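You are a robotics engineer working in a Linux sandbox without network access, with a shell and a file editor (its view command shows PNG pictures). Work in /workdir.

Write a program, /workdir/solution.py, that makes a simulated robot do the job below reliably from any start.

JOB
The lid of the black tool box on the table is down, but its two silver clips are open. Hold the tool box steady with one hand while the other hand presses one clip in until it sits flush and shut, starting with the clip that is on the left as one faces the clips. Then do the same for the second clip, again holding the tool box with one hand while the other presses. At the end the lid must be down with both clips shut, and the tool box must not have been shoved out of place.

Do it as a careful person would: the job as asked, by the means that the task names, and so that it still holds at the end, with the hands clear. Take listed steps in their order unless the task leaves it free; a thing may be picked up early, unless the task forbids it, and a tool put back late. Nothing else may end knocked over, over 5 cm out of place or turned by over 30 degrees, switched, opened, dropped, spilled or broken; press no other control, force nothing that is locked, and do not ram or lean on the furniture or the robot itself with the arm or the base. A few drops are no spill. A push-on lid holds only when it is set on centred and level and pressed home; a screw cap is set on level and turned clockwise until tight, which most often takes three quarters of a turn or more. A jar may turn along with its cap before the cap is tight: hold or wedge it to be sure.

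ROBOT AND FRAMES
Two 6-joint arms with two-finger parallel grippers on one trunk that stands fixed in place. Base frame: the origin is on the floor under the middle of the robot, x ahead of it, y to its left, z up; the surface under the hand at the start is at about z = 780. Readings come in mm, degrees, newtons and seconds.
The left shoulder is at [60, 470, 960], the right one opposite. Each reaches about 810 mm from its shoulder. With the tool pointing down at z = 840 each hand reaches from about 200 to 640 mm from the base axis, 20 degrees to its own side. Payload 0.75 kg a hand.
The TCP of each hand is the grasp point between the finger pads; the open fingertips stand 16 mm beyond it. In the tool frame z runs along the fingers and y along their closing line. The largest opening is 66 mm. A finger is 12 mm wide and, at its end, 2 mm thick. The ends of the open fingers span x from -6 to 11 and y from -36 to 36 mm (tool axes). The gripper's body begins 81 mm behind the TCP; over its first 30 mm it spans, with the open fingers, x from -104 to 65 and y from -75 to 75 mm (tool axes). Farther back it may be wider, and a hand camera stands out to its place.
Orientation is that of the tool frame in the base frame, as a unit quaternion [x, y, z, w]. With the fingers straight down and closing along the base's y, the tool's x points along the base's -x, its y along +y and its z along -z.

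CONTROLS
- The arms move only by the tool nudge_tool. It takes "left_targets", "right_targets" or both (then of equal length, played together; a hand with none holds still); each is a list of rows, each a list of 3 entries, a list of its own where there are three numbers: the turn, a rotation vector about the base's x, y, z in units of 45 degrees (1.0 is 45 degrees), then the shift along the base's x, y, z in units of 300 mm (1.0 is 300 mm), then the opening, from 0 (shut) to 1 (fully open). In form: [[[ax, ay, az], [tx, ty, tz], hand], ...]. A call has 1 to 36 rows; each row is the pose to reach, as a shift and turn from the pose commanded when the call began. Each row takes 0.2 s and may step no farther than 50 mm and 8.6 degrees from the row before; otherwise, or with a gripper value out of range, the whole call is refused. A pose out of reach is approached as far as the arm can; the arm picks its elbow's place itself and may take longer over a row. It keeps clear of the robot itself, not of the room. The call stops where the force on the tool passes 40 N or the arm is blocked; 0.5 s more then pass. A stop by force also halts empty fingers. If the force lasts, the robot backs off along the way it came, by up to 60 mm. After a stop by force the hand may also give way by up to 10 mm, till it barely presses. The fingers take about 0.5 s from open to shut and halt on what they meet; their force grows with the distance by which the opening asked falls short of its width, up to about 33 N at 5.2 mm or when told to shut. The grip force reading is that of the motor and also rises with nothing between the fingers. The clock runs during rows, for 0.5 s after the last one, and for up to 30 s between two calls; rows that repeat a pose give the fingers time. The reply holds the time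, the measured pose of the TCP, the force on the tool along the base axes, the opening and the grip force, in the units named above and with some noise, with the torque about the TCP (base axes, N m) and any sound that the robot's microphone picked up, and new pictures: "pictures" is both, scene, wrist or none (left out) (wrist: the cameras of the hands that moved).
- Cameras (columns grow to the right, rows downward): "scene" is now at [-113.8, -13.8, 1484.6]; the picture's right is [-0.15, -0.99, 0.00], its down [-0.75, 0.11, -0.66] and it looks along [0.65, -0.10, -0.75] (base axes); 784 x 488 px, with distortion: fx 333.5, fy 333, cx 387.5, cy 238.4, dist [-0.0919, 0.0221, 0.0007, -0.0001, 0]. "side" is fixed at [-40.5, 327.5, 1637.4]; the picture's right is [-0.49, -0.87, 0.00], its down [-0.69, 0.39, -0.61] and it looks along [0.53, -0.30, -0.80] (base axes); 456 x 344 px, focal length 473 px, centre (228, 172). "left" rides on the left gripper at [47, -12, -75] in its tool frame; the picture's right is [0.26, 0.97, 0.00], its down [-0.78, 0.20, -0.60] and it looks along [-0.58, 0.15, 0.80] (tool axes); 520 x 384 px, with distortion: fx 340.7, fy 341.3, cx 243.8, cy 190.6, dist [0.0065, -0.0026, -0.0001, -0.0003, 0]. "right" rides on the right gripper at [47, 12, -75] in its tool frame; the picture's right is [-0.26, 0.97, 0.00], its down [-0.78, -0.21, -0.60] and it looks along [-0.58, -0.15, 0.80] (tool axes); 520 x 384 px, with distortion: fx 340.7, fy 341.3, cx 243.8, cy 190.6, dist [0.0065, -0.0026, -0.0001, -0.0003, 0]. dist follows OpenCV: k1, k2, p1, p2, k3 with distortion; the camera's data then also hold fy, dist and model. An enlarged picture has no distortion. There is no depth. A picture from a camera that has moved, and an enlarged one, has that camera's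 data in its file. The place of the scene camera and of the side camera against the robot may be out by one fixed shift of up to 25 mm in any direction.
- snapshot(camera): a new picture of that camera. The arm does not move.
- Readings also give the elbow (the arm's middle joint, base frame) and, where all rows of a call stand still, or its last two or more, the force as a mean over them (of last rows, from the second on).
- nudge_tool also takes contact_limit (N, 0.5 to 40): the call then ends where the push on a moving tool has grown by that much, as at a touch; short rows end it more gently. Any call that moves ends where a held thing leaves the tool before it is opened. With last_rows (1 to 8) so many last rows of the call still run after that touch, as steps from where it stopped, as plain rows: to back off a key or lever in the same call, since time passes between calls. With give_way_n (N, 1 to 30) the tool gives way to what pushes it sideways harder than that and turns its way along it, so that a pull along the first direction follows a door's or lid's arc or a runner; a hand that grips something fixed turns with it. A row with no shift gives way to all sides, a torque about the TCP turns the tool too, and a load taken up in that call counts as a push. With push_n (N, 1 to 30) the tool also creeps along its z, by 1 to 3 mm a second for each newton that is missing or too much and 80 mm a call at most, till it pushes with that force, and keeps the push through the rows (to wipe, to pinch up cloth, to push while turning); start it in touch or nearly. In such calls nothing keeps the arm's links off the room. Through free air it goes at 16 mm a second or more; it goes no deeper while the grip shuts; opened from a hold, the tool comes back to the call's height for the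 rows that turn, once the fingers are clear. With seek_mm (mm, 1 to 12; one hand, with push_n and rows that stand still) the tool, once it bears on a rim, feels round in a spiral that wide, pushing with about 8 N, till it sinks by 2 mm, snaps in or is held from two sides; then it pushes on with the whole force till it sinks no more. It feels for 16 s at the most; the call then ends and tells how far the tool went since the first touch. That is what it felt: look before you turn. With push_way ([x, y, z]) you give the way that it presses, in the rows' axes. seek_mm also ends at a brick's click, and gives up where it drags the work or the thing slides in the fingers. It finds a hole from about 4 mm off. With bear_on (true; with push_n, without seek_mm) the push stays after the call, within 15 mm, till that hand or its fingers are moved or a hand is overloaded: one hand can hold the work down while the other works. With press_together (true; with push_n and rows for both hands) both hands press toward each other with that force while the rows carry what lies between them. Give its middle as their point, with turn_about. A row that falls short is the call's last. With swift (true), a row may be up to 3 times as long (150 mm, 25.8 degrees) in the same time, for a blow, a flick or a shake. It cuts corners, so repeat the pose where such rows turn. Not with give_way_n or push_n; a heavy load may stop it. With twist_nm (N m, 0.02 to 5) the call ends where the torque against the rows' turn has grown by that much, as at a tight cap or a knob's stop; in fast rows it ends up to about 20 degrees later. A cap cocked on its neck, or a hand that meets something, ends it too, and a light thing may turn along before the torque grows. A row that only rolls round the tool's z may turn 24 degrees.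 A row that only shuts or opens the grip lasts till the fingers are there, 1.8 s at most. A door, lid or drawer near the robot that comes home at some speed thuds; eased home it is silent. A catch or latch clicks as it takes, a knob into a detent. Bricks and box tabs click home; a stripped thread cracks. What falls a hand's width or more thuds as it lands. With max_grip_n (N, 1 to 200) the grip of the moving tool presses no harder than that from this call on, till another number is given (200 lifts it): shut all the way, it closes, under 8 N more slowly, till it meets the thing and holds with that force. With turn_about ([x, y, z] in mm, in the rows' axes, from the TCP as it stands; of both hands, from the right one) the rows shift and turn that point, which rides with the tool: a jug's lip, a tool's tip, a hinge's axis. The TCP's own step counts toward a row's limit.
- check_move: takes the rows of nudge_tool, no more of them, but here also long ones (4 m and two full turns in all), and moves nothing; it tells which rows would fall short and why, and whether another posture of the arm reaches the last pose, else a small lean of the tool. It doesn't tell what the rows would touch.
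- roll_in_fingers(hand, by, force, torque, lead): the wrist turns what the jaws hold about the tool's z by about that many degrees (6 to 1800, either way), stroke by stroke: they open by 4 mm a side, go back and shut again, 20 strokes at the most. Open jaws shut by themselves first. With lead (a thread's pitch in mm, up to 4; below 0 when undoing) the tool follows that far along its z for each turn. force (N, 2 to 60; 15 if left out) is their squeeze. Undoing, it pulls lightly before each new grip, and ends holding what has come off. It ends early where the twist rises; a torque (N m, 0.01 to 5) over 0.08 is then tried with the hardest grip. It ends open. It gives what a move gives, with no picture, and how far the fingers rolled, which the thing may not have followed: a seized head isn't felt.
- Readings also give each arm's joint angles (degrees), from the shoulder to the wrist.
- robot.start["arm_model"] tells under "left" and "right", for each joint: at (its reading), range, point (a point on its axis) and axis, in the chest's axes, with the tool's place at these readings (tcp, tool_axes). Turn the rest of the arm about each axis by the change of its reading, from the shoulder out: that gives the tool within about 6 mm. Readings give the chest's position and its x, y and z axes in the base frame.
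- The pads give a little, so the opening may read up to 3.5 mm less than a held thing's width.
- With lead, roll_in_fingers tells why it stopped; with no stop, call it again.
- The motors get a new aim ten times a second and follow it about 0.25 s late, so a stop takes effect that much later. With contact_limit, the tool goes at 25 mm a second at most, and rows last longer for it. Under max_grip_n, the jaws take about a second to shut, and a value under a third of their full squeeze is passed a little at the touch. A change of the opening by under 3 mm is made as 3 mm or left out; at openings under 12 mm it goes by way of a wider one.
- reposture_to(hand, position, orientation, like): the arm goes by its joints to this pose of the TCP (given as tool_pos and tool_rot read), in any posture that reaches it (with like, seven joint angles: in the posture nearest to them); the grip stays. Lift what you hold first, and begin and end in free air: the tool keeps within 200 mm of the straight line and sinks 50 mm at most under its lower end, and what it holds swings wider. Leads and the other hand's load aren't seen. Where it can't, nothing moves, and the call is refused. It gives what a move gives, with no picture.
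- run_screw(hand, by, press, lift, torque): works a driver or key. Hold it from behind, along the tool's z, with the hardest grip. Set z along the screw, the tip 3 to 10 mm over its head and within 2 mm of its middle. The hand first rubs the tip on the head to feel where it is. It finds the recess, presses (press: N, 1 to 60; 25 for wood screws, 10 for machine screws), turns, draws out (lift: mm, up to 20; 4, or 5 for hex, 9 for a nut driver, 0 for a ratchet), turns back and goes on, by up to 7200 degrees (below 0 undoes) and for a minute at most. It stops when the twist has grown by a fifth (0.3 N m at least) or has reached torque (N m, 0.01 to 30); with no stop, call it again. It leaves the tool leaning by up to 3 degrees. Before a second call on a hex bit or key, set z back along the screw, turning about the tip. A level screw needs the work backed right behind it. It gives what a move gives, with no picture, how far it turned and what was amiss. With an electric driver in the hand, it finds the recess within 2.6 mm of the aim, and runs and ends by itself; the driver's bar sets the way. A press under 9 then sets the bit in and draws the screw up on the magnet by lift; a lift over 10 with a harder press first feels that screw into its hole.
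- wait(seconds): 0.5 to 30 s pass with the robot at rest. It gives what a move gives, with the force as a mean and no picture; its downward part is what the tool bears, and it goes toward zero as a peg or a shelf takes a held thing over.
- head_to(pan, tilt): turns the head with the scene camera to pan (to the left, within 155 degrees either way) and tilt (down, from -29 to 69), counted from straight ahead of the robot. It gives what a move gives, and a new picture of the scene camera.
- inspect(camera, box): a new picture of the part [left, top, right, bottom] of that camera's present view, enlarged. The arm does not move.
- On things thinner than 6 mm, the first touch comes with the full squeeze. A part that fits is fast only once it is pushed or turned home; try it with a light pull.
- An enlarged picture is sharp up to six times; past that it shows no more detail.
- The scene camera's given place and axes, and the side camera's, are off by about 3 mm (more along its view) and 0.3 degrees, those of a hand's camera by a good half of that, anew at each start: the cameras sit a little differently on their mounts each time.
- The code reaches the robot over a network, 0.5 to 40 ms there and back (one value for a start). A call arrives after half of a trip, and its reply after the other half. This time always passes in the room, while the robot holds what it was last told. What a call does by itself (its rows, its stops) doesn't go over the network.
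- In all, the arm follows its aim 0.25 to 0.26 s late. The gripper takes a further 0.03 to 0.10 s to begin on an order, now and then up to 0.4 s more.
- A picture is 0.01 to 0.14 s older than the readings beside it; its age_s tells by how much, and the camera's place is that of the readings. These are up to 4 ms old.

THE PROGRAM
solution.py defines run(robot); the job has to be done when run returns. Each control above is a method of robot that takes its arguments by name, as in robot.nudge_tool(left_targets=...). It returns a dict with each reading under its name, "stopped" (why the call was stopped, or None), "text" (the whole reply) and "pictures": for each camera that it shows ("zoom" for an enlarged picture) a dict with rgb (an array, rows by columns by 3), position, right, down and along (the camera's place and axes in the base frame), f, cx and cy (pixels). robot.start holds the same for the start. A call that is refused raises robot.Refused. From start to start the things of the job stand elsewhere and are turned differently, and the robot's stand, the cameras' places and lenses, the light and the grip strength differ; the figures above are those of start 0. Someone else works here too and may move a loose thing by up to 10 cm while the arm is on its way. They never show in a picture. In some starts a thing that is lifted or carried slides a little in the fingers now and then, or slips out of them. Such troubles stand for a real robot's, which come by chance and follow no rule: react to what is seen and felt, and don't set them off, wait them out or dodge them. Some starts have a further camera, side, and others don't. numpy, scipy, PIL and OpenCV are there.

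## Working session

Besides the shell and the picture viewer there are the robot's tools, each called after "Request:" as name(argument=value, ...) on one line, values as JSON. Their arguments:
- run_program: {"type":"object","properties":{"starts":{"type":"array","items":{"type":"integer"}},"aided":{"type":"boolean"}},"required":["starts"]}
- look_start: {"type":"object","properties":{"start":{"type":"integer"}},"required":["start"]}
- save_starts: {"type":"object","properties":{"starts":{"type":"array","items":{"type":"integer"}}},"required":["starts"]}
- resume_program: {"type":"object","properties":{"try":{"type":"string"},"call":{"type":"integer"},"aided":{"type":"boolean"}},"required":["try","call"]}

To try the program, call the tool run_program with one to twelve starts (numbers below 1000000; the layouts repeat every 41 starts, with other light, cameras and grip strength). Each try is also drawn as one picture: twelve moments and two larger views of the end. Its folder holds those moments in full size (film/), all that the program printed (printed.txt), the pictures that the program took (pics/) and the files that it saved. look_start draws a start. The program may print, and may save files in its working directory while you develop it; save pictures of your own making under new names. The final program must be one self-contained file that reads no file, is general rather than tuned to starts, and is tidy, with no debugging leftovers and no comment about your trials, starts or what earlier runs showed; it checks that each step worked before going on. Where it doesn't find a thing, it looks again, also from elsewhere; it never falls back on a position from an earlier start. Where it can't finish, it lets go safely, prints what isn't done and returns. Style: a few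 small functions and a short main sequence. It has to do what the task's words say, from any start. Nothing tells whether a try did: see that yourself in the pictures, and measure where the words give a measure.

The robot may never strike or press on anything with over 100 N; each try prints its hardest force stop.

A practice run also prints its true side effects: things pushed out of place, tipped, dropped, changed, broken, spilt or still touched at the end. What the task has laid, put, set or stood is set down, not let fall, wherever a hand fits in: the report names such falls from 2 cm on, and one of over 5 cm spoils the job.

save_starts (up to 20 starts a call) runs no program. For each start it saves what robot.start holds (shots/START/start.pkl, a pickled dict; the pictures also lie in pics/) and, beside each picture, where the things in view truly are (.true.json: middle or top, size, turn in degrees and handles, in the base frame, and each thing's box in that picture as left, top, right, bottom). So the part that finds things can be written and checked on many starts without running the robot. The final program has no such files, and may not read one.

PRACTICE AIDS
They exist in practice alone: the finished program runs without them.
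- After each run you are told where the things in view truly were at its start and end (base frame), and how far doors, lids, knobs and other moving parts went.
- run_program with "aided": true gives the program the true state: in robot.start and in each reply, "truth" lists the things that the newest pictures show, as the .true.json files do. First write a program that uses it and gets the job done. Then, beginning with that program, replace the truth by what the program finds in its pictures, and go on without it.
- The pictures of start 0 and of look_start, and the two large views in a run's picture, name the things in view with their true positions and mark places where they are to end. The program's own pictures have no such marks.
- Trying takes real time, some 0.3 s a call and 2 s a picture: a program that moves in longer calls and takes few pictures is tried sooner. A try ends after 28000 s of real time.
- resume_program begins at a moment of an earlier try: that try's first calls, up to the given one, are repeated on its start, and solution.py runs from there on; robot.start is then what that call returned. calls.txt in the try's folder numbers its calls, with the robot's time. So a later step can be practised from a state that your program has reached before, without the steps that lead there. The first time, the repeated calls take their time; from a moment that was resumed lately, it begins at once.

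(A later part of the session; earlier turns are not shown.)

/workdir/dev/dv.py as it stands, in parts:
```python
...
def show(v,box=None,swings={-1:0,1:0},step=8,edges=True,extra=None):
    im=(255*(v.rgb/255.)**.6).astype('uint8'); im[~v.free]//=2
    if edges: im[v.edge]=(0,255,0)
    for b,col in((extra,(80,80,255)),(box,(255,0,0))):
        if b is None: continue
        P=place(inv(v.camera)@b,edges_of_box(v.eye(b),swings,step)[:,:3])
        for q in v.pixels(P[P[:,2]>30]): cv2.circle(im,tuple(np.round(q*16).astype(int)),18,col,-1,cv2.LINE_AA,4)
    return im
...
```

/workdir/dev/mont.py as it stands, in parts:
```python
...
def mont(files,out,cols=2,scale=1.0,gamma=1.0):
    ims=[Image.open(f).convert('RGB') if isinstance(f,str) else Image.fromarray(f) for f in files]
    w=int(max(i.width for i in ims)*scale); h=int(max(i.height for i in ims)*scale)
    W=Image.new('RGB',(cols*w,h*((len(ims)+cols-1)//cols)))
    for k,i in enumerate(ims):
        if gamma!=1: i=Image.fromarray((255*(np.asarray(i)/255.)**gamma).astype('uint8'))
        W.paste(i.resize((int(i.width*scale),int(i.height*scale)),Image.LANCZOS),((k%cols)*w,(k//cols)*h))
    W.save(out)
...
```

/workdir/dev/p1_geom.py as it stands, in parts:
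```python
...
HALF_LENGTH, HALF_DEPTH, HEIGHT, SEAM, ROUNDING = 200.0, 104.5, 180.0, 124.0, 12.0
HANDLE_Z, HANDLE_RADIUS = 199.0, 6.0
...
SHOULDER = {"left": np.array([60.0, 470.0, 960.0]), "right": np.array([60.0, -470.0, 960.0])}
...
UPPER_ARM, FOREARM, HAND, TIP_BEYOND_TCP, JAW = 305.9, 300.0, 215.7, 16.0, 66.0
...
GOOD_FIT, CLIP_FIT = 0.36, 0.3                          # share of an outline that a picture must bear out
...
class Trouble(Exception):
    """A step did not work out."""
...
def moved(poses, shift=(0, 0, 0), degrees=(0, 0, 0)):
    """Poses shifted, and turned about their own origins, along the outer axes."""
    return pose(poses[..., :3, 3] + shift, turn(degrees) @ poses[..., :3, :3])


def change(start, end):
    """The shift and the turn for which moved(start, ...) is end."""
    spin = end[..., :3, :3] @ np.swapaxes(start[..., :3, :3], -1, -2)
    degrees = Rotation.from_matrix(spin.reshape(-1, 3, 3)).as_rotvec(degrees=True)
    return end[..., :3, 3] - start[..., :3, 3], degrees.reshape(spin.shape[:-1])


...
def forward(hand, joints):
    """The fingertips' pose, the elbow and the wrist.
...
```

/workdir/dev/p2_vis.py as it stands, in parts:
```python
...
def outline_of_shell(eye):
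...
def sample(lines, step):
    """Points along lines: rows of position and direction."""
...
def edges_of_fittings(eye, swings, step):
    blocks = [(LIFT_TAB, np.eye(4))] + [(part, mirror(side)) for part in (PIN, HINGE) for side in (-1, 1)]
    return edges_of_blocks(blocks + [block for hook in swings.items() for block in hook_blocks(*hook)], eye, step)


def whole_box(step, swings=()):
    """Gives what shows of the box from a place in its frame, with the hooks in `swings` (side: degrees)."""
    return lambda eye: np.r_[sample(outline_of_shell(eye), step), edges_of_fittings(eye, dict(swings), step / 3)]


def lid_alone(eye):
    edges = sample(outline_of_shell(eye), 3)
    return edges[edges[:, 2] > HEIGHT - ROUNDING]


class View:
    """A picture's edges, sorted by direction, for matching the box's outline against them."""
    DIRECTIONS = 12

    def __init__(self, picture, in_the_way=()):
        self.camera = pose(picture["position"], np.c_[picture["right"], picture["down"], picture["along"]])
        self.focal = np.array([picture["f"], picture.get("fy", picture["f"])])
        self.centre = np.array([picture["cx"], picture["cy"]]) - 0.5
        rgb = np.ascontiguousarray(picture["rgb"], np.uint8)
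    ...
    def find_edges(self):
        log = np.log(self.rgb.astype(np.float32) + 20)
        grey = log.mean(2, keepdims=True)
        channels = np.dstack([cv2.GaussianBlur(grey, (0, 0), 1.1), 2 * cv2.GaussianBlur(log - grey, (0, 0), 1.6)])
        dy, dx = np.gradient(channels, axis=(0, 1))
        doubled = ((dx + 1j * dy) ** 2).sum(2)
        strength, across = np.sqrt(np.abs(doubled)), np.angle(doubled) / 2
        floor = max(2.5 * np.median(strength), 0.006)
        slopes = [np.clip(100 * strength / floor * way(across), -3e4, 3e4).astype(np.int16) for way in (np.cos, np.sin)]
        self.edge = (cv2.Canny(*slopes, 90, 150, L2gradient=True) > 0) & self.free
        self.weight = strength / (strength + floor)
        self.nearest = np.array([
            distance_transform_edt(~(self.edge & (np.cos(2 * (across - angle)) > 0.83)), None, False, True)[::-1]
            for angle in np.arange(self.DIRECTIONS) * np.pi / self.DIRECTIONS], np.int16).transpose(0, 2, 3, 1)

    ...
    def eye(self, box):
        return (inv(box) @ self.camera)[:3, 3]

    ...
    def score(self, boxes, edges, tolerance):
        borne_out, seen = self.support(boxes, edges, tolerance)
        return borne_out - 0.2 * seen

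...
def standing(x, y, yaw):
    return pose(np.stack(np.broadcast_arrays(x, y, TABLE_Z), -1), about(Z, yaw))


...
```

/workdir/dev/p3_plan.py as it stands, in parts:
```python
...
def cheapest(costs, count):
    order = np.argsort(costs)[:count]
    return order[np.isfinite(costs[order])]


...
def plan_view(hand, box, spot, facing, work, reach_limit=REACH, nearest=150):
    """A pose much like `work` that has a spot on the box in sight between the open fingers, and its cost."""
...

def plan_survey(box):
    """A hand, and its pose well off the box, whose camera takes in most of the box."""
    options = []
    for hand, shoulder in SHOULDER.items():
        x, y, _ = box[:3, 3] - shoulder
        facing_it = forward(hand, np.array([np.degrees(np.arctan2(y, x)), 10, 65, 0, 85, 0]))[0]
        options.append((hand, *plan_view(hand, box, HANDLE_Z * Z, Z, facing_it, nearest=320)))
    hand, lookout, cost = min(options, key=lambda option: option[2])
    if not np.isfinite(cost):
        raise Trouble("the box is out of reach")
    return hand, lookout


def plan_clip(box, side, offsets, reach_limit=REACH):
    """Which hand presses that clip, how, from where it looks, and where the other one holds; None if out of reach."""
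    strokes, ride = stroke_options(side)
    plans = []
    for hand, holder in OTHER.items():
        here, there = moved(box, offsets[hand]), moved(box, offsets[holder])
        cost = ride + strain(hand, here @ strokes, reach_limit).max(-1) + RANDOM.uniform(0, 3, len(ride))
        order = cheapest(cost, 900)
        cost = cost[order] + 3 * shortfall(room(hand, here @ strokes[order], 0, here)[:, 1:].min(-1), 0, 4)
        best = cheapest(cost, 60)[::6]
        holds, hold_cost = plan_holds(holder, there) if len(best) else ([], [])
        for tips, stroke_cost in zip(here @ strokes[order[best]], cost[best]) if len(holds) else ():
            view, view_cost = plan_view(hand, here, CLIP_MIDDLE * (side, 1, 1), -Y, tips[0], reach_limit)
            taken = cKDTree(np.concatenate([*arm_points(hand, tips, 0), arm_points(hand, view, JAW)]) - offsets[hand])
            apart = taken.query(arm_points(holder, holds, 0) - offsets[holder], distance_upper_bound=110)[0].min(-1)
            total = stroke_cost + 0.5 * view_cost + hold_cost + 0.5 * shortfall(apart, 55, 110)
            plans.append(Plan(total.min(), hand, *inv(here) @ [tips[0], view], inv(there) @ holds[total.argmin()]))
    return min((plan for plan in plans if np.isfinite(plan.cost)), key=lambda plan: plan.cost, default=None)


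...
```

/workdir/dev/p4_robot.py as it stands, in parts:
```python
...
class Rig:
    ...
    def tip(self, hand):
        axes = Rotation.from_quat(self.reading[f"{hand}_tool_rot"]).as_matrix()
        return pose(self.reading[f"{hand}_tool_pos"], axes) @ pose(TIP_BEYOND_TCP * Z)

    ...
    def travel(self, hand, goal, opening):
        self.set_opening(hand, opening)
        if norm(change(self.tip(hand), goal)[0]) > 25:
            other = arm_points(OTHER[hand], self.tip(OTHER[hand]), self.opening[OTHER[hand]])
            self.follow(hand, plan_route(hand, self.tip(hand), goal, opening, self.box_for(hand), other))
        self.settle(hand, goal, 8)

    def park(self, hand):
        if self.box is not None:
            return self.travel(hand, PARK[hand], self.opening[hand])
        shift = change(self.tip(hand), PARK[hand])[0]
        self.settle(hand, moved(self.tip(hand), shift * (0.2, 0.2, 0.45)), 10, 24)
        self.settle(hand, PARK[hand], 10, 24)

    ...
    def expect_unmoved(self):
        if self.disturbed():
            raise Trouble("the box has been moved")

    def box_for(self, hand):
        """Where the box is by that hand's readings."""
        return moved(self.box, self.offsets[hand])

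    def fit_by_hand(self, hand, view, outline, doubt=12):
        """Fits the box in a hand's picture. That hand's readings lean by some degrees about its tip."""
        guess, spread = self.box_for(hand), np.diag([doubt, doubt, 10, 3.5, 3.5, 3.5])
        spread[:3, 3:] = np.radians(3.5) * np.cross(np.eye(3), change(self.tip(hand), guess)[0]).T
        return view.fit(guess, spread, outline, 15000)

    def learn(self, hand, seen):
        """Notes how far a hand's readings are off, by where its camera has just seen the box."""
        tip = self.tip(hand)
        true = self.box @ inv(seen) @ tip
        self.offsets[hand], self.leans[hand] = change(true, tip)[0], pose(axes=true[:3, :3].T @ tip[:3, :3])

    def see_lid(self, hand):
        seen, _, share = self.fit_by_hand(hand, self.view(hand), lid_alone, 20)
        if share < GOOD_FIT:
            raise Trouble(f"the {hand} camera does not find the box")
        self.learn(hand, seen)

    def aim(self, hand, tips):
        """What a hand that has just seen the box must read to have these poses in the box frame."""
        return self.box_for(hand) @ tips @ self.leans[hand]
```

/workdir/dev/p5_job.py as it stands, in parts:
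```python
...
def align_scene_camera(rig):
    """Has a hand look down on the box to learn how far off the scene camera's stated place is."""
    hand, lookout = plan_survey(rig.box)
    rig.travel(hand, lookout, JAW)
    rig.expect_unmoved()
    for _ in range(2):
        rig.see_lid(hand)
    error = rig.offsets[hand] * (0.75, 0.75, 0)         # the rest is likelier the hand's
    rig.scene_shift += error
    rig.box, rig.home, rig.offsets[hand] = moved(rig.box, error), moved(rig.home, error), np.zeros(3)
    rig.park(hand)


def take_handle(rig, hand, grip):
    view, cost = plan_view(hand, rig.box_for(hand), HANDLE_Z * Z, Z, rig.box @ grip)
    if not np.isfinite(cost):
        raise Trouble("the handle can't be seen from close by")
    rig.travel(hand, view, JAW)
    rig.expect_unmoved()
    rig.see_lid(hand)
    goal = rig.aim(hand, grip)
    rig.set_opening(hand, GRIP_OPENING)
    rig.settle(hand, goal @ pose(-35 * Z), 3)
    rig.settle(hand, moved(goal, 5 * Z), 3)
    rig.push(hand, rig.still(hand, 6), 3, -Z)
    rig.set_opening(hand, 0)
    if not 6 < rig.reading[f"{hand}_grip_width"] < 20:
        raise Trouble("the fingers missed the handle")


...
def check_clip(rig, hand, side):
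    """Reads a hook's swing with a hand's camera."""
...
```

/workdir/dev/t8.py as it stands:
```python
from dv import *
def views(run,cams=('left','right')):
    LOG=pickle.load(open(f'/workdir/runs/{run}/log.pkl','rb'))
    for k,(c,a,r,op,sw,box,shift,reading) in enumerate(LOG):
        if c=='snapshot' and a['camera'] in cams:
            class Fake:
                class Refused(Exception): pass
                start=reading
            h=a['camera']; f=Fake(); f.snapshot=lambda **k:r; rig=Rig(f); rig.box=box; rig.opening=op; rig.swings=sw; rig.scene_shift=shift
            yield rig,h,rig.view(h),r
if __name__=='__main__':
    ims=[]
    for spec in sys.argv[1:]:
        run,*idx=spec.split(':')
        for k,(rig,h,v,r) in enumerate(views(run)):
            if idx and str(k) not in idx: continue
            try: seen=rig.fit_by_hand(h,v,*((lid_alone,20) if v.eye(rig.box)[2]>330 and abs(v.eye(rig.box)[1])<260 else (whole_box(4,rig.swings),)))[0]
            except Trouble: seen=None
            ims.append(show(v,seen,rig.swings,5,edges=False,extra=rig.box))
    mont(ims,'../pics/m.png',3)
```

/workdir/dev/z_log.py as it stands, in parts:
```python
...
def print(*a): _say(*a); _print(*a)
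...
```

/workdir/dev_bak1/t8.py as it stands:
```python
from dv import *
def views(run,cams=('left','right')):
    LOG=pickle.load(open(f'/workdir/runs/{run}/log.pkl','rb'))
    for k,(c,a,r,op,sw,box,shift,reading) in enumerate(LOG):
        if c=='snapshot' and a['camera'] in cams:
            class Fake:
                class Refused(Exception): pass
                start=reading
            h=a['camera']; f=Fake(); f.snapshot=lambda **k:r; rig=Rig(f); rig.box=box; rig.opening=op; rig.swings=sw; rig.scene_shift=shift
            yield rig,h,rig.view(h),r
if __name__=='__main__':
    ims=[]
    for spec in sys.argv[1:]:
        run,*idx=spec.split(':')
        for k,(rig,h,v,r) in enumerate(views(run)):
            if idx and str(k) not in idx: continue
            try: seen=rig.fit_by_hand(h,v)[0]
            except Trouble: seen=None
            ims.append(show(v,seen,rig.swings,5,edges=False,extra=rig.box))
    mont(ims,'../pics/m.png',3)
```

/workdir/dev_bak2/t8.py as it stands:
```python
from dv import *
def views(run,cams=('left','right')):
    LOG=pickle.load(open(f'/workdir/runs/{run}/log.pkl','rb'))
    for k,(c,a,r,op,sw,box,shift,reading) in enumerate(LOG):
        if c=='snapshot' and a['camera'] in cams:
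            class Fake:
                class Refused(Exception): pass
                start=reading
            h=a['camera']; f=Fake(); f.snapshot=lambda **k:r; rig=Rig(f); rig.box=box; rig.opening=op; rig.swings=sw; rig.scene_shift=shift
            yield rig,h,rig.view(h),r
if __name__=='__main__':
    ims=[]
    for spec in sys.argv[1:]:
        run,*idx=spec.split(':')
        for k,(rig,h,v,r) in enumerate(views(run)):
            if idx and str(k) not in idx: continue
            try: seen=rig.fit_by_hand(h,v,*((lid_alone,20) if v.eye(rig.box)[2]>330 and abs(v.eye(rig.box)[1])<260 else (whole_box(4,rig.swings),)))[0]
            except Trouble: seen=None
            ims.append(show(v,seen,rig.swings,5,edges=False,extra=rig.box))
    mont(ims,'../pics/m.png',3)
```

Request:
run_program(starts=[54,58,60,63,69], aided=true)

```text
start 54: the program ran to its end; ended at 247 s after 127 calls; force stops 0; side effects: none; picture: runs/024_start54/film.png
truly, at the start (base frame, mm): tool box middle [498.0, -89.0, 842.0], turned -158.0 degrees; left tool box hook middle [578.0, 66.0, 870.0], turned to 90.0 degrees (shut 0.0, open 90.0); right tool box hook middle [333.0, -31.0, 870.0], turned to 90.0 degrees (shut 0.0, open 90.0); tool box lid middle [496.0, -84.0, 946.0], turned to -0.0 degrees (shut 0.0, open 105.0)
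truly, at the end (base frame, mm): tool box middle [499.0, -89.0, 842.0], turned -158.0 degrees; left tool box hook middle [566.0, 62.0, 900.0], turned to 0.4 degrees (shut 0.0, open 90.0); right tool box hook middle [346.0, -26.0, 900.0], turned to 0.1 degrees (shut 0.0, open 90.0)
truly, parts that move: left tool box hook turns from 0 (shut) to 90 (open) degrees: 90 at the start, -0 to 90 on the way, 0.4 at the end; right tool box hook turns from 0 (shut) to 90 (open) degrees: 90 at the start, 0 to 90 on the way, 0.1 at the end; tool box lid turns from 0 (shut) to 105 (open) degrees: -0 at the start, -0 to -0 on the way, -0 at the end
FAKE [-13.8  99.1   0. ] -18
shutting the left clip: the box has been moved
FAKE [ 98.1 -19.2   0. ] -18
shutting the right clip: the box has been moved
Both clips are shut and the box is in its place.

start 58: the program ran to its end; ended at 251 s after 127 calls; force stops 0; side effects: none; picture: runs/024_start58/film.png
truly, at the start (base frame, mm): tool box middle [501.0, -93.0, 842.0], turned -129.0 degrees; left tool box hook middle [496.0, 82.0, 870.0], turned to 90.0 degrees (shut 0.0, open 90.0); right tool box hook middle [328.0, -122.0, 870.0], turned to 90.0 degrees (shut 0.0, open 90.0); tool box lid middle [497.0, -90.0, 946.0], turned to -0.0 degrees (shut 0.0, open 105.0)
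truly, at the end (base frame, mm): tool box middle [501.0, -92.0, 842.0], turned -129.0 degrees; left tool box hook middle [487.0, 72.0, 900.0], turned to 0.4 degrees (shut 0.0, open 90.0); right tool box hook middle [337.0, -111.0, 900.0], turned to 0.1 degrees (shut 0.0, open 90.0)
truly, parts that move: left tool box hook turns from 0 (shut) to 90 (open) degrees: 90 at the start, -0 to 90 on the way, 0.4 at the end; right tool box hook turns from 0 (shut) to 90 (open) degrees: 90 at the start, -0 to 90 on the way, 0.1 at the end; tool box lid turns from 0 (shut) to 105 (open) degrees: -0 at the start, -0 to -0 on the way, -0 at the end
FAKE [ -0.7 100.    0. ] 13
shutting the left clip: the box has been moved
FAKE [60.3 79.8  0. ] 1
shutting the right clip: the box has been moved
Both clips are shut and the box is in its place.

start 60: the program ran to its end; ended at 262 s after 128 calls; force stops 0; side effects: none; picture: runs/024_start60/film.png
truly, at the start (base frame, mm): tool box middle [508.0, -82.0, 842.0], turned -90.0 degrees; left tool box hook middle [393.0, 50.0, 870.0], turned to 90.0 degrees (shut 0.0, open 90.0); right tool box hook middle [393.0, -214.0, 870.0], turned to 90.0 degrees (shut 0.0, open 90.0); tool box lid middle [503.0, -82.0, 946.0], turned to -0.0 degrees (shut 0.0, open 105.0)
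truly, at the end (base frame, mm): tool box middle [513.0, -87.0, 842.0], turned -90.0 degrees; left tool box hook middle [398.0, 31.0, 900.0], turned to 0.3 degrees (shut 0.0, open 90.0); right tool box hook middle [399.0, -206.0, 900.0], turned to 0.1 degrees (shut 0.0, open 90.0)
truly, parts that move: left tool box hook turns from 0 (shut) to 90 (open) degrees: 90 at the start, -0 to 90 on the way, 0.3 at the end; right tool box hook turns from 0 (shut) to 90 (open) degrees: 90 at the start, -0 to 90 on the way, 0.1 at the end; tool box lid turns from 0 (shut) to 105 (open) degrees: -0 at the start, -0 to -0 on the way, -0 at the end
FAKE [92.4 38.3  0. ] -13
shutting the left clip: the box has been moved
FAKE [-37.9 -92.5   0. ] -15
shutting the right clip: the box has been moved
Both clips are shut and the box is in its place.

start 63: the program ran to its end; ended at 403 s after 204 calls; force stops 0; side effects: none; picture: runs/024_start63/film.png
truly, at the start (base frame, mm): tool box middle [455.0, -63.0, 842.0], turned -101.0 degrees; left tool box hook middle [367.0, 89.0, 870.0], turned to 90.0 degrees (shut 0.0, open 90.0); right tool box hook middle [318.0, -171.0, 870.0], turned to 90.0 degrees (shut 0.0, open 90.0); tool box lid middle [450.0, -62.0, 946.0], turned to -0.0 degrees (shut 0.0, open 105.0)
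truly, at the end (base frame, mm): tool box middle [455.0, -61.0, 842.0], turned -101.0 degrees; left tool box hook middle [364.0, 77.0, 900.0], turned to 0.6 degrees (shut 0.0, open 90.0); right tool box hook middle [320.0, -155.0, 900.0], turned to 0.2 degrees (shut 0.0, open 90.0)
truly, parts that move: left tool box hook turns from 0 (shut) to 90 (open) degrees: 90 at the start, -0 to 90 on the way, 0.6 at the end; right tool box hook turns from 0 (shut) to 90 (open) degrees: 90 at the start, -0 to 90 on the way, 0.2 at the end; tool box lid turns from 0 (shut) to 105 (open) degrees: -0 at the start, -0 to -0 on the way, -0 at the end
FAKE [ 89.8 -44.    0. ] 15
shutting the left clip: the box has been moved
FAKE [-26.7 -96.4   0. ] -13
shutting the right clip: the box has been moved
Both clips are shut and the box is in its place.

start 69: the program ran to its end; ended at 85 s after 40 calls; force stops 0; side effects: none; picture: runs/024_start69/film.png
truly, at the start (base frame, mm): tool box middle [556.0, 0.0, 842.0], turned -141.0 degrees; left tool box hook middle [586.0, 173.0, 870.0], turned to 90.0 degrees (shut 0.0, open 90.0); right tool box hook middle [381.0, 6.0, 870.0], turned to 90.0 degrees (shut 0.0, open 90.0); tool box lid middle [553.0, 4.0, 946.0], turned to -0.0 degrees (shut 0.0, open 105.0)
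truly, at the end (base frame, mm): tool box middle [556.0, 0.0, 842.0], turned -141.0 degrees; left tool box hook middle [586.0, 173.0, 870.0], turned to 90.0 degrees (shut 0.0, open 90.0); right tool box hook middle [381.0, 6.0, 870.0], turned to 90.0 degrees (shut 0.0, open 90.0)
truly, parts that move: left tool box hook turns from 0 (shut) to 90 (open) degrees: 90 at the start, 90 to 90 on the way, 90 at the end; right tool box hook turns from 0 (shut) to 90 (open) degrees: 90 at the start, 90 to 90 on the way, 90 at the end; tool box lid turns from 0 (shut) to 105 (open) degrees: -0 at the start, -0 to -0 on the way, -0 at the end
looking at the box: the left camera does not find the box
looking at the box: the left camera does not find the box
looking at the box: the left camera does not find the box
looking at the box: the left camera does not find the box
looking at the box: the left camera does not find the box
Not done: looking at the box, shutting the left clip, shutting the right clip
```

```bash
cd /workdir/dev; cut -c1-150 ../runs/024_start69/full.txt | head -14; python t8.py 024_start69:0:1:2; python - <<'E'
import cv2,glob,numpy as np
a=cv2.imread('/workdir/pics/m.png'); f=sorted(glob.glob('/workdir/runs/024_start69/pics/*left*.png'))[:3]
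b=np.hstack([cv2.imread(x) for x in f]); b=cv2.resize(b,(a.shape[1],a.shape[0])); cv2.imwrite('/workdir/pics/m.png',np.vstack([a,b]))
E
```

```text
locate #9 [ 533.6   11.4 -140.8] 0.67 [(556.0, 0.0, -141.0), 90.0, 90.0, -0.0]
locate #12 [ 533.6   11.3 -140.6] 0.66 [(556.0, 0.0, -141.0), 90.0, 90.0, -0.0]
fit_by #13 left 0.32 [16.7 -4.1 -1. ] [ 1.4 -1.1  0.6]
looking at the box: the left camera does not find the box
locate #18 [ 533.9   11.5 -140.5] 0.66 [(556.0, 0.0, -141.0), 90.0, 90.0, -0.0]
fit_by #19 left 0.32 [ 9.1  6.1 -0.3] [ 0.3 -1.5  0.1]
looking at the box: the left camera does not find the box
locate #24 [ 533.7   11.3 -140.6] 0.67 [(556.0, 0.0, -141.0), 90.0, 90.0, -0.0]
fit_by #25 left 0.33 [17.6 -3.6 -2.4] [ 0.8 -1.   0.7]
looking at the box: the left camera does not find the box
locate #30 [ 533.9   11.5 -140.5] 0.67 [(556.0, 0.0, -141.0), 90.0, 90.0, -0.0]
fit_by #31 left 0.31 [17.4 -4.5 -2.3] [ 1.3 -1.2  0.6]
looking at the box: the left camera does not find the box
locate #36 [ 533.7   11.3 -140.6] 0.66 [(556.0, 0.0, -141.0), 90.0, 90.0, -0.0]
```

View /workdir/pics/m.png

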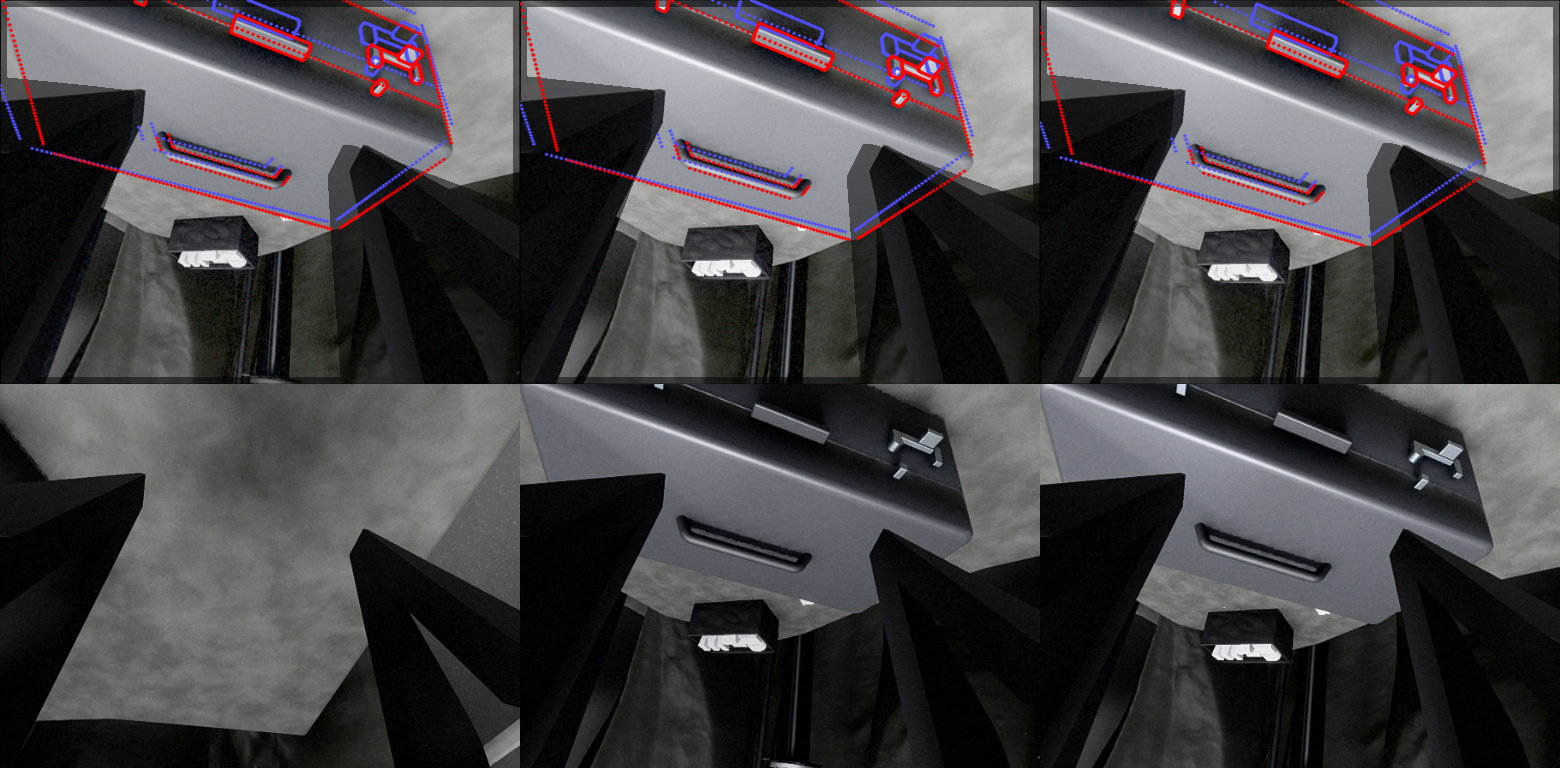

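```bash
cd /workdir/dev; cat > t37.py <<'E'
from t8 import *
rig,h,v,r=next(views('024_start69'))
log=np.log(v.rgb.astype(np.float32)+20); grey=log.mean(2,keepdims=True)
ims=[show(v,None)]
for ch in (cv2.GaussianBlur(grey,(0,0),1.1)[...,None],2*cv2.GaussianBlur(log-grey,(0,0),1.6)):
    dy,dx=np.gradient(ch,axis=(0,1)); s=np.sqrt(np.abs(((dx+1j*dy)**2).sum(2))); print(np.median(s),np.median(s[v.free]),np.median(s[100:130,200:300]))
    ims.append(np.dstack([np.clip(s/0.05*255,0,255).astype('uint8')]*3))
print(v.rgb[170:175,330:335].mean((0,1)),v.rgb[215:220,280:285].mean((0,1)))
mont(ims,'../pics/m.png',3)
E
python t37.py
```

```text
0.020175919 0.018999375 0.004702896
0.009674637 0.0067744404 0.0030915937
[ 90.9  94.4 102. ] [182.3 183.7 185.8]
```

View /workdir/pics/m.png

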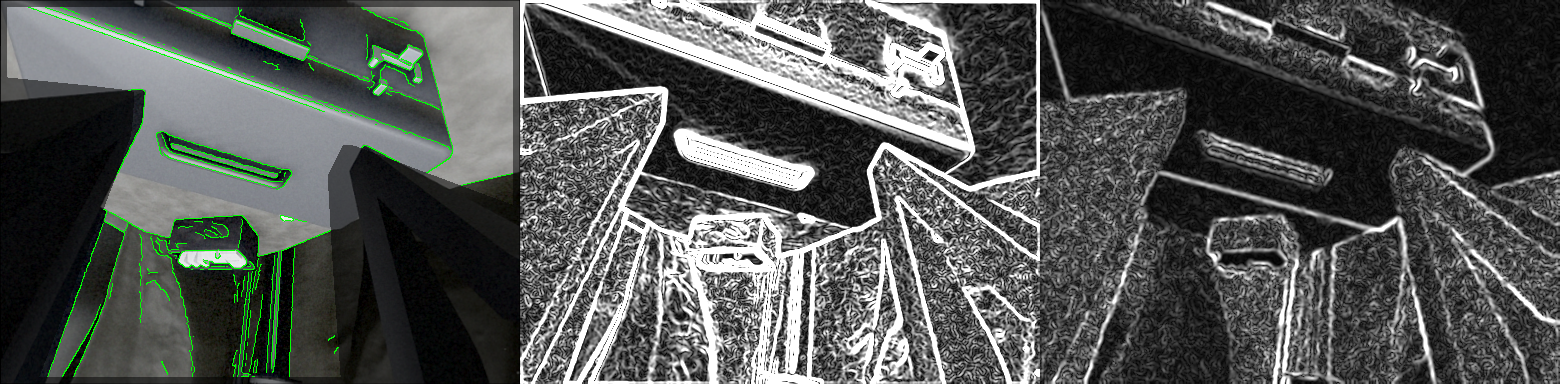

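```bash
cd /workdir/dev; python - <<'E'
s=open('p2_vis.py').read()
a="        floor = max(2.5 * np.median(strength), 0.006)\n"
b="""        grain = cv2.medianBlur(np.clip(2000 * strength, 0, 255).astype(np.uint8), 41) / 2000
        floor = np.maximum(2.5 * np.minimum(LOCAL * grain, np.median(strength)), 0.006)
"""
assert a in s; open('p2_vis.py','w').write(s.replace(a,b).replace("class View:","LOCAL = 1.2\nclass View:"))
E
cat > t38.py <<'E'
import dv
from dv import *
import t8
def truth_box(r):
    T={t['name']:t for t in r['truth']}; t=T['tool box']; y=np.radians(t['yaw']); c=np.array(t['centre'][:2])-3.4*np.array([-np.sin(y),np.cos(y)])
    return standing(*c,t['yaw'])
runs=[f.split('/')[3] for f in sorted(glob.glob('/workdir/runs/0[12]*/log.pkl')) if int(f.split('/')[3][:3])>=16 and f.split('/')[3][:3] not in('018','019','021','022')]
def lid_fit(eye):
    e=sample(outline_of_shell(eye),3); return np.r_[e[e[:,2]>HEIGHT-ROUNDING],edges_of_fittings(eye,{-1:0,1:0},2)]
out={}
for run in runs[int(sys.argv[1])::2]:
    row=run
    for L in (99,1.2):
        dv.LOCAL=L
        rig,h,v,r=next(t8.views(run))
        try: B=truth_box(r)
        except Exception: break
        if B[:3,0]@rig.box[:3,0]<0: break
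        for name,o in (('lid',lid_alone),('lid+',lid_fit),('whole',whole_box(4,{-1:0,1:0}))):
            rig.offsets[h]=np.zeros(3)
            for _ in range(2):
                seen,_,sh=rig.fit_by_hand(h,v,o,20); rig.learn(h,seen)
            e=(rig.box_for(h)-B)[:2,3]; out.setdefault((L,name),[]).append(np.r_[norm(e),sh]); row+=f' |{norm(e):3.0f} {sh:.2f}'
    print(row,flush=True)
pickle.dump(out,open(f'/tmp/o{sys.argv[1]}.pkl','wb'))
E
(OMP_NUM_THREADS=1 OPENBLAS_NUM_THREADS=1 timeout 570 python t38.py 0 > /tmp/o0.txt 2>&1 &  OMP_NUM_THREADS=1 OPENBLAS_NUM_THREADS=1 timeout 570 python t38.py 1 > /tmp/o1.txt 2>&1; wait); cat /tmp/o0.txt /tmp/o1.txt | sort | cut -c1-110
```

```text
016_start11 | 10 0.52 | 10 0.52 | 21 0.50 | 10 0.58 | 10 0.58 | 21 0.55
016_start15 |  6 0.66 |  3 0.53 |  3 0.48 |  5 0.67 |  3 0.54 |  4 0.49
016_start18 |  7 0.63 |  6 0.56 |  2 0.54 |  6 0.65 |  6 0.59 |  6 0.55
016_start20 | 11 0.64 |  7 0.55 |  7 0.54 |  7 0.64 |  6 0.56 |  7 0.54
016_start22 |  8 0.61 |  7 0.57 |  7 0.55 | 10 0.63 |  7 0.59 |  7 0.56
016_start23 |  6 0.70 |  6 0.70 |  6 0.71 |  6 0.73 |  6 0.73 |  6 0.73
016_start27 |  5 0.64 |  5 0.63 |  4 0.62 |  5 0.68 |  5 0.67 |  4 0.66
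016_start29 |  8 0.64 |  5 0.55 |  5 0.50 |  8 0.68 |  5 0.57 |  6 0.52
016_start6 |  1 0.61 |  0 0.55 |  1 0.52 |  2 0.65 |  1 0.58 |  5 0.53
016_start7 |  7 0.65 |  8 0.58 |  8 0.55 |  6 0.68 |  8 0.59 |  7 0.56
017_start1 | 24 0.57 |  2 0.55 |  0 0.54 |  8 0.61 |  1 0.58 |  0 0.57
017_start13 |  9 0.56 | 10 0.57 | 10 0.57 |  9 0.60 | 10 0.60 | 10 0.60
017_start14 |  8 0.60 |  8 0.60 | 46 0.45 |  8 0.63 |  8 0.63 | 46 0.45
017_start17 |  8 0.54 |  9 0.53 | 10 0.52 |  3 0.63 | 11 0.60 | 10 0.59
017_start19 |  4 0.60 |  3 0.58 |  3 0.57 |  4 0.64 |  3 0.61 |  3 0.59
017_start23 |  6 0.70 |  6 0.70 |  6 0.70 |  6 0.73 |  6 0.73 |  6 0.72
017_start24 |  7 0.57 |  6 0.51 |  5 0.50 |  7 0.64 |  6 0.55 |  5 0.52
017_start26 | 34 0.61 |  4 0.55 |  3 0.57 | 34 0.61 |  4 0.55 |  2 0.57
017_start28 |  5 0.67 |  5 0.67 |  6 0.67 |  5 0.70 |  5 0.70 |  6 0.69
017_start30 |  3 0.63 |  3 0.63 |  3 0.62 |  3 0.66 |  3 0.66 |  3 0.65
017_start4 | 14 0.61 | 12 0.60 |  6 0.54 | 14 0.66 | 12 0.65 |  8 0.61
017_start9 | 14 0.61 | 14 0.61 | 14 0.61 |  4 0.67 |  4 0.67 |  4 0.67
020_start16 |  7 0.61 |  7 0.61 |  7 0.60 |  7 0.63 |  7 0.63 |  7 0.62
020_start2 | 10 0.63 | 10 0.61 | 10 0.63 | 10 0.67 | 10 0.65 | 10 0.65
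020_start21 |  7 0.60 |  7 0.61 |  7 0.62 | 10 0.63 | 11 0.64 | 10 0.65
020_start25 | 10 0.63 |  9 0.63 |  9 0.64 |  9 0.65 |  9 0.65 |  9 0.65
020_start41 |  1 0.62 |  1 0.54 |  1 0.51 |  0 0.67 |  1 0.56 |  2 0.52
020_start44 |  6 0.61 |  6 0.61 |  6 0.61 |  6 0.65 |  6 0.65 |  6 0.64
020_start46 |  8 0.55 |  9 0.57 |  7 0.59 |  8 0.60 |  8 0.61 |  6 0.61
020_start49 |  4 0.63 |  4 0.63 |  4 0.63 |  4 0.68 |  4 0.68 |  4 0.67
020_start51 |  3 0.62 |  1 0.62 |  2 0.61 |  3 0.63 |  1 0.63 |  3 0.61
020_start64 |  2 0.65 |  1 0.61 |  3 0.59 |  2 0.68 |  1 0.65 |  4 0.61
020_start65 |  8 0.58 |  5 0.53 |  4 0.51 |  7 0.66 |  4 0.56 |  4 0.53
020_start67 | 33 0.60 |  8 0.54 |  4 0.57 | 33 0.59 |  9 0.55 |  4 0.57
023_start21 |  7 0.59 |  8 0.60 |  9 0.61 | 10 0.63 | 11 0.64 | 11 0.64
023_start42 | 21 0.52 |  4 0.50 |  3 0.49 | 21 0.59 |  4 0.56 |  4 0.55
023_start45 | 12 0.63 | 12 0.63 | 11 0.61 | 11 0.66 | 12 0.66 | 11 0.64
023_start47 |  2 0.59 |  2 0.56 |  2 0.53 |  2 0.64 |  2 0.58 |  4 0.54
023_start50 | 14 0.63 |  4 0.63 |  4 0.62 |  3 0.66 |  3 0.66 |  3 0.66
023_start52 | 35 0.62 | 37 0.59 | 12 0.56 | 35 0.64 | 37 0.62 | 11 0.58
023_start53 |  1 0.63 |  1 0.63 |  1 0.63 |  1 0.67 |  1 0.67 |  2 0.66
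023_start55 | 23 0.62 | 23 0.61 |  8 0.57 | 23 0.64 | 23 0.65 |  8 0.61
023_start57 |  5 0.61 |  5 0.61 |  5 0.60 |  5 0.62 |  5 0.62 |  5 0.62
023_start62 |  9 0.60 | 10 0.62 | 10 0.62 |  9 0.63 | 10 0.64 | 10 0.64
023_start68 |  6 0.65 |  6 0.65 |  5 0.64 |  5 0.67 |  5 0.67 |  5 0.67
023_start71 |  5 0.67 |  5 0.66 |  6 0.66 |  5 0.68 |  5 0.68 |  5 0.67
024_start54 |  9 0.61 | 12 0.61 | 13 0.61 | 10 0.62 | 12 0.62 | 11 0.62
024_start58 |  3 0.70 |  9 0.67 |  9 0.66 |  3 0.72 |  9 0.69 |  9 0.68
024_start60 |  4 0.54 |  2 0.53 |  3 0.50 |  4 0.58 |  2 0.56 |  3 0.53
024_start63 | 18 0.62 |  9 0.56 |  7 0.54 |  9 0.67 | 10 0.58 |  7 0.57
024_start69 |  5 0.32 |  4 0.45 |  5 0.49 |  6 0.58 |  7 0.56 |  7 0.56
```

```bash
cd /workdir/dev; cat > t39.py <<'E'
from t8 import *
ims=[]
for run in ('017_start14','016_start11','023_start52'):
    rig,h,v,r=next(views(run)); F=[]
    for o in (lid_alone,whole_box(4,{-1:0,1:0})):
        rig.offsets[h]=np.zeros(3)
        for _ in range(2): seen,sc,sh=rig.fit_by_hand(h,v,o,20); rig.learn(h,seen)
        F.append(seen); e=whole_box(4,{-1:0,1:0})(v.eye(seen)); print(run,rig.offsets[h],change(rig.box,seen)[1],round(sc),round(v.score(seen,e,1.5)))
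    ims.append(show(v,F[1],step=5,extra=F[0],edges=False))
mont(ims,'../pics/m.png',3)
E
python t39.py
```

```text
017_start14 [-12.1  -3.6   8. ] [ 2.2 -2.1 -1.3] 109 85
017_start14 [ 30.  -17.3  -3.2] [ 3.3  0.6 -1.1] 87 87
016_start11 [-11.2 -11.4  -5.2] [-3.4  0.8 -0.8] 96 71
016_start11 [-15.  -22.3 -17.2] [-2.4 -1.3  1. ] 84 84
023_start52 [-17.6  -1.8  -0.6] [-5.8 -2.1 -2.3] 112 74
023_start52 [  5.5 -15.7   2. ] [-4.   1.4 -1.6] 122 122
```

View /workdir/pics/m.png

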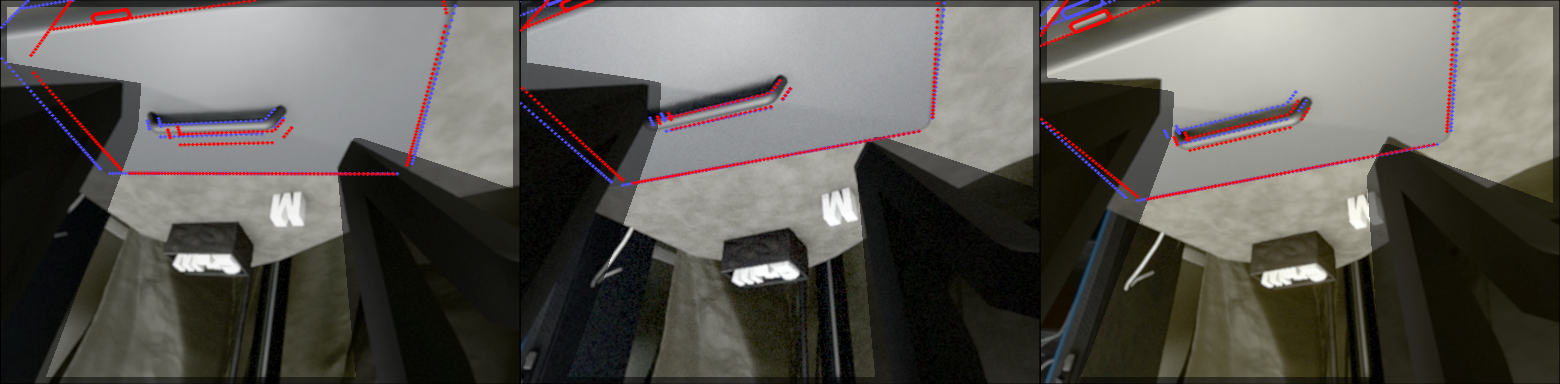

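```bash
cd /workdir/dev; cat > t40.py <<'E'
import dv
from dv import *
import t8
def truth_box(r):
    T={t['name']:t for t in r['truth']}; t=T['tool box']; y=np.radians(t['yaw']); c=np.array(t['centre'][:2])-3.4*np.array([-np.sin(y),np.cos(y)])
    return standing(*c,t['yaw'])
runs='016_start11 017_start1 017_start14 017_start26 017_start4 017_start9 020_start67 023_start42 023_start50 023_start52 023_start55 024_start63 024_start69 017_start17 020_start21 024_start54'.split()
S={-1:0,1:0}
def both(eye): return np.r_[lid_alone(eye),whole_box(6,S)(eye)]
for run in runs[int(sys.argv[1])::2]:
    row=run
    rig,h,v,r=next(t8.views(run)); B=truth_box(r)
    for seq in ((both,both),(lid_alone,both),(lid_alone,whole_box(4,S)),(whole_box(3,S),)*2):
        for rep in range(2):
            rig.offsets[h]=np.zeros(3)
            for o in seq:
                seen,_,sh=rig.fit_by_hand(h,v,o,20); rig.learn(h,seen)
            e=(rig.box_for(h)-B)[:2,3]; row+=f' {norm(e):3.0f} {sh:.2f}'
        row+=' |'
    print(row,flush=True)
E
export OMP_NUM_THREADS=1 OPENBLAS_NUM_THREADS=1; (timeout 570 python t40.py 0 > /tmp/o0.txt 2>&1 &  timeout 570 python t40.py 1 > /tmp/o1.txt 2>&1; wait); cat /tmp/o0.txt /tmp/o1.txt | sort | cut -c1-110
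```

```text
016_start11  21 0.57  21 0.57 |  21 0.57  21 0.57 |  23 0.54  23 0.54 |  28 0.54  28 0.54 |
017_start1   1 0.58   1 0.58 |   0 0.58   0 0.58 |   0 0.57   0 0.57 |   0 0.58   0 0.58 |
017_start14   8 0.63   8 0.63 |   8 0.63   8 0.63 |   7 0.61   7 0.61 |  46 0.46  46 0.46 |
017_start17  10 0.61  11 0.61 |  10 0.61  10 0.61 |  11 0.59  10 0.59 |  11 0.59  11 0.59 |
017_start26   1 0.57   1 0.57 |   3 0.57   3 0.57 |   3 0.57   3 0.57 |   2 0.58   2 0.58 |
017_start4  15 0.63  15 0.63 |  15 0.63  15 0.63 |  12 0.61  12 0.61 |  13 0.62  13 0.62 |
017_start9   4 0.68   4 0.68 |   4 0.68   4 0.68 |   4 0.67   4 0.67 |   4 0.67   4 0.67 |
020_start21   7 0.65   7 0.65 |   7 0.65  10 0.64 |  10 0.64  10 0.65 |  11 0.65  11 0.65 |
020_start67   4 0.58   4 0.58 |   4 0.58   4 0.58 |   4 0.57   4 0.57 |   3 0.58   3 0.58 |
023_start42   4 0.57   4 0.57 |   5 0.57   5 0.57 |   5 0.55   6 0.56 |   5 0.55   5 0.55 |
023_start50   4 0.67   4 0.67 |   4 0.67   4 0.67 |   3 0.66   3 0.66 |   3 0.66   3 0.66 |
023_start52  13 0.60  37 0.60 |  37 0.61  37 0.61 |  12 0.58  11 0.58 |  11 0.58  11 0.58 |
023_start55  24 0.66  24 0.66 |  23 0.66  23 0.66 |   4 0.61   4 0.61 |   9 0.62   9 0.62 |
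024_start54  10 0.62  10 0.63 |  10 0.62  10 0.62 |  11 0.62  11 0.62 |  12 0.63  12 0.63 |
024_start63   8 0.62   8 0.62 |   8 0.62   8 0.62 |   8 0.57   7 0.57 |   8 0.57  20 0.49 |
024_start69   8 0.56   8 0.56 |   7 0.56   7 0.56 |   7 0.56   7 0.56 |   7 0.56   7 0.56 |
```

```bash
cd /workdir/dev; python - <<'E'
def sub(path,pairs):
    s=open(path).read()
    for a,b in pairs:
        assert s.count(a)==1,(path,a,s.count(a))
        s=s.replace(a,b)
    open(path,'w').write(s)
s=open('p4_robot.py').read()
sub('p4_robot.py',[(s[s.index("    def see_lid("):s.index("    def aim(")],'''    def see_lid(self, hand):
        """Tells whether a hand's camera finds the box from above, and learns from it."""
        view = self.view(hand)
        for outline in (lid_alone, whole_box(4, self.swings)):
            seen, _, share = self.fit_by_hand(hand, view, outline, 20)
            if share > GOOD_FIT:
                self.learn(hand, seen)
        return share > GOOD_FIT

''')])
s=open('p3_plan.py').read()
sub('p3_plan.py',[(s[s.index("def plan_survey("):s.index("def plan_clip(")],'''def plan_surveys(box):
    """Hands, the better one first, each with a pose well off the box from which its camera takes in most of it."""
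    options = []
    for hand, shoulder in SHOULDER.items():
        x, y, _ = box[:3, 3] - shoulder
        facing_it = forward(hand, np.array([np.degrees(np.arctan2(y, x)), 10, 65, 0, 85, 0]))[0]
        options.append((hand, *plan_view(hand, box, HANDLE_Z * Z, Z, facing_it, nearest=320)))
    return [options[i][:2] for i in cheapest(np.array([cost for *_, cost in options]), 2)]


''')])
s=open('p5_job.py').read()
sub('p5_job.py',[(s[s.index("    hand, lookout = plan_survey"):s.index("def take_handle(")],'''    for hand, lookout in plan_surveys(rig.box):
        rig.travel(hand, lookout, JAW)
        rig.expect_unmoved()
        seen = rig.see_lid(hand)
        rig.park(hand)
        if seen:
            error = rig.offsets[hand] * (0.8, 0.8, 0)       # the rest is likelier the hand's own
            rig.scene_shift += error
            rig.box, rig.home, rig.offsets[hand] = moved(rig.box, error), moved(rig.home, error), np.zeros(3)
            return


'''),
("    rig.see_lid(hand)\n    goal","    if not rig.see_lid(hand):\n        raise Trouble(f\"the {hand} camera does not find the handle\")\n    goal")])
E
cat > t41.py <<'E'
import dv
from dv import *
import t8
runs=[f.split('/')[3] for f in sorted(glob.glob('/workdir/runs/02[34]*/log.pkl'))]
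for run in runs[int(sys.argv[1])::2]:
    R={}
    for L in (99,1.2):
        dv.LOCAL=L; R[L]=[]
        for rig,h,v,r in t8.views(run):
            eye=v.eye(rig.box)
            if eye[1]>-150 or eye[2]>300: continue
            side=int(np.sign((inv(rig.box)@rig.tip(h))[0,3]))
            T={t['name']:t for t in r['truth']}; t=T.get(('left' if side<0 else 'right')+' tool box hook')
            rig.view=lambda h:v; rig.front_seen=True; sh=[0]
            def rs(*a,f=read_swing): x=f(*a); sh[0]=x[1]; return x
            dv.read_swing=rs
            try: check_clip(rig,h,side)
            except Trouble: pass
            dv.read_swing=read_swing
            R[L].append((rig.offsets[h],rig.swings[side]-(90-t['now']) if t else np.nan,sh[0]))
    print(run,' | '.join(f'{norm(a[0]-b[0]):.0f} {a[1]:.0f} {b[1]:.0f} {a[2]:.2f} {b[2]:.2f}' for a,b in zip(R[99],R[1.2])),flush=True)
E
export OMP_NUM_THREADS=1 OPENBLAS_NUM_THREADS=1; (timeout 570 python t41.py 0 > /tmp/o0.txt 2>&1 &  timeout 570 python t41.py 1 > /tmp/o1.txt 2>&1; wait); cat /tmp/o0.txt /tmp/o1.txt | sort | cut -c1-170
```

```text
023_start21 2 0 0 0.70 0.70 | 0 0 0 0.64 0.64 | 2 2 0 0.56 0.56 | 0 0 0 0.64 0.64 | 5 0 0 0.60 0.57
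023_start42 0 0 0 0.50 0.50 | 0 0 0 0.57 0.57 | 0 0 0 0.60 0.60 | 1 0 0 0.43 0.41
023_start45 0 0 0 0.54 0.54 | 0 0 0 0.58 0.58 | 0 0 0 0.52 0.52 | 0 0 0 0.54 0.55 | 0 0 0 0.54 0.54 | 0 0 0 0.49 0.49
023_start47 0 0 0 0.51 0.51 | 0 0 0 0.53 0.53 | 0 0 0 0.52 0.52 | 0 0 0 0.59 0.59
023_start50 0 0 0 0.56 0.56 | 0 2 2 0.42 0.42 | 0 0 0 0.62 0.62 | 0 0 0 0.64 0.64
023_start52 0 -2 -2 0.60 0.60 | 0 0 0 0.57 0.57 | 0 0 0 0.53 0.53 | 1 0 0 0.63 0.63 | 0 -3 -3 0.60 0.61 | 0 0 0 0.57 0.57
023_start53 0 0 0 0.68 0.68 | 0 0 0 0.64 0.64 | 0 0 0 0.57 0.57 | 0 0 0 0.62 0.62
023_start55 0 0 0 0.50 0.50 | 0 0 0 0.49 0.49 | 0 0 0 0.61 0.61 | 2 0 0 0.60 0.58
023_start57 0 0 0 0.54 0.54 | 0 0 0 0.60 0.60 | 0 0 0 0.66 0.66 | 0 0 0 0.54 0.54
023_start62 2 0 0 0.65 0.65 | 0 0 0 0.59 0.59 | 0 2 2 0.50 0.50 | 2 0 0 0.49 0.54 | 0 0 0 0.54 0.54 | 0 0 0 0.48 0.48
023_start68 0 2 2 0.50 0.50 | 0 0 0 0.45 0.45 | 2 0 0 0.64 0.64 | 0 0 0 0.62 0.62
023_start71 0 0 0 0.62 0.62 | 0 0 0 0.63 0.63 | 0 0 0 0.61 0.61 | 0 0 0 0.59 0.59
024_start54 0 0 0 0.60 0.60 | 0 0 0 0.60 0.60 | 0 0 0 0.61 0.61 | 0 0 0 0.54 0.54
024_start58 0 0 0 0.57 0.57 | 0 0 0 0.53 0.53 | 1 0 0 0.50 0.50 | 0 0 0 0.52 0.52
024_start60 0 0 0 0.57 0.57 | 0 0 0 0.46 0.46 | 0 0 0 0.56 0.56 | 0 0 0 0.45 0.45
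024_start69 
```

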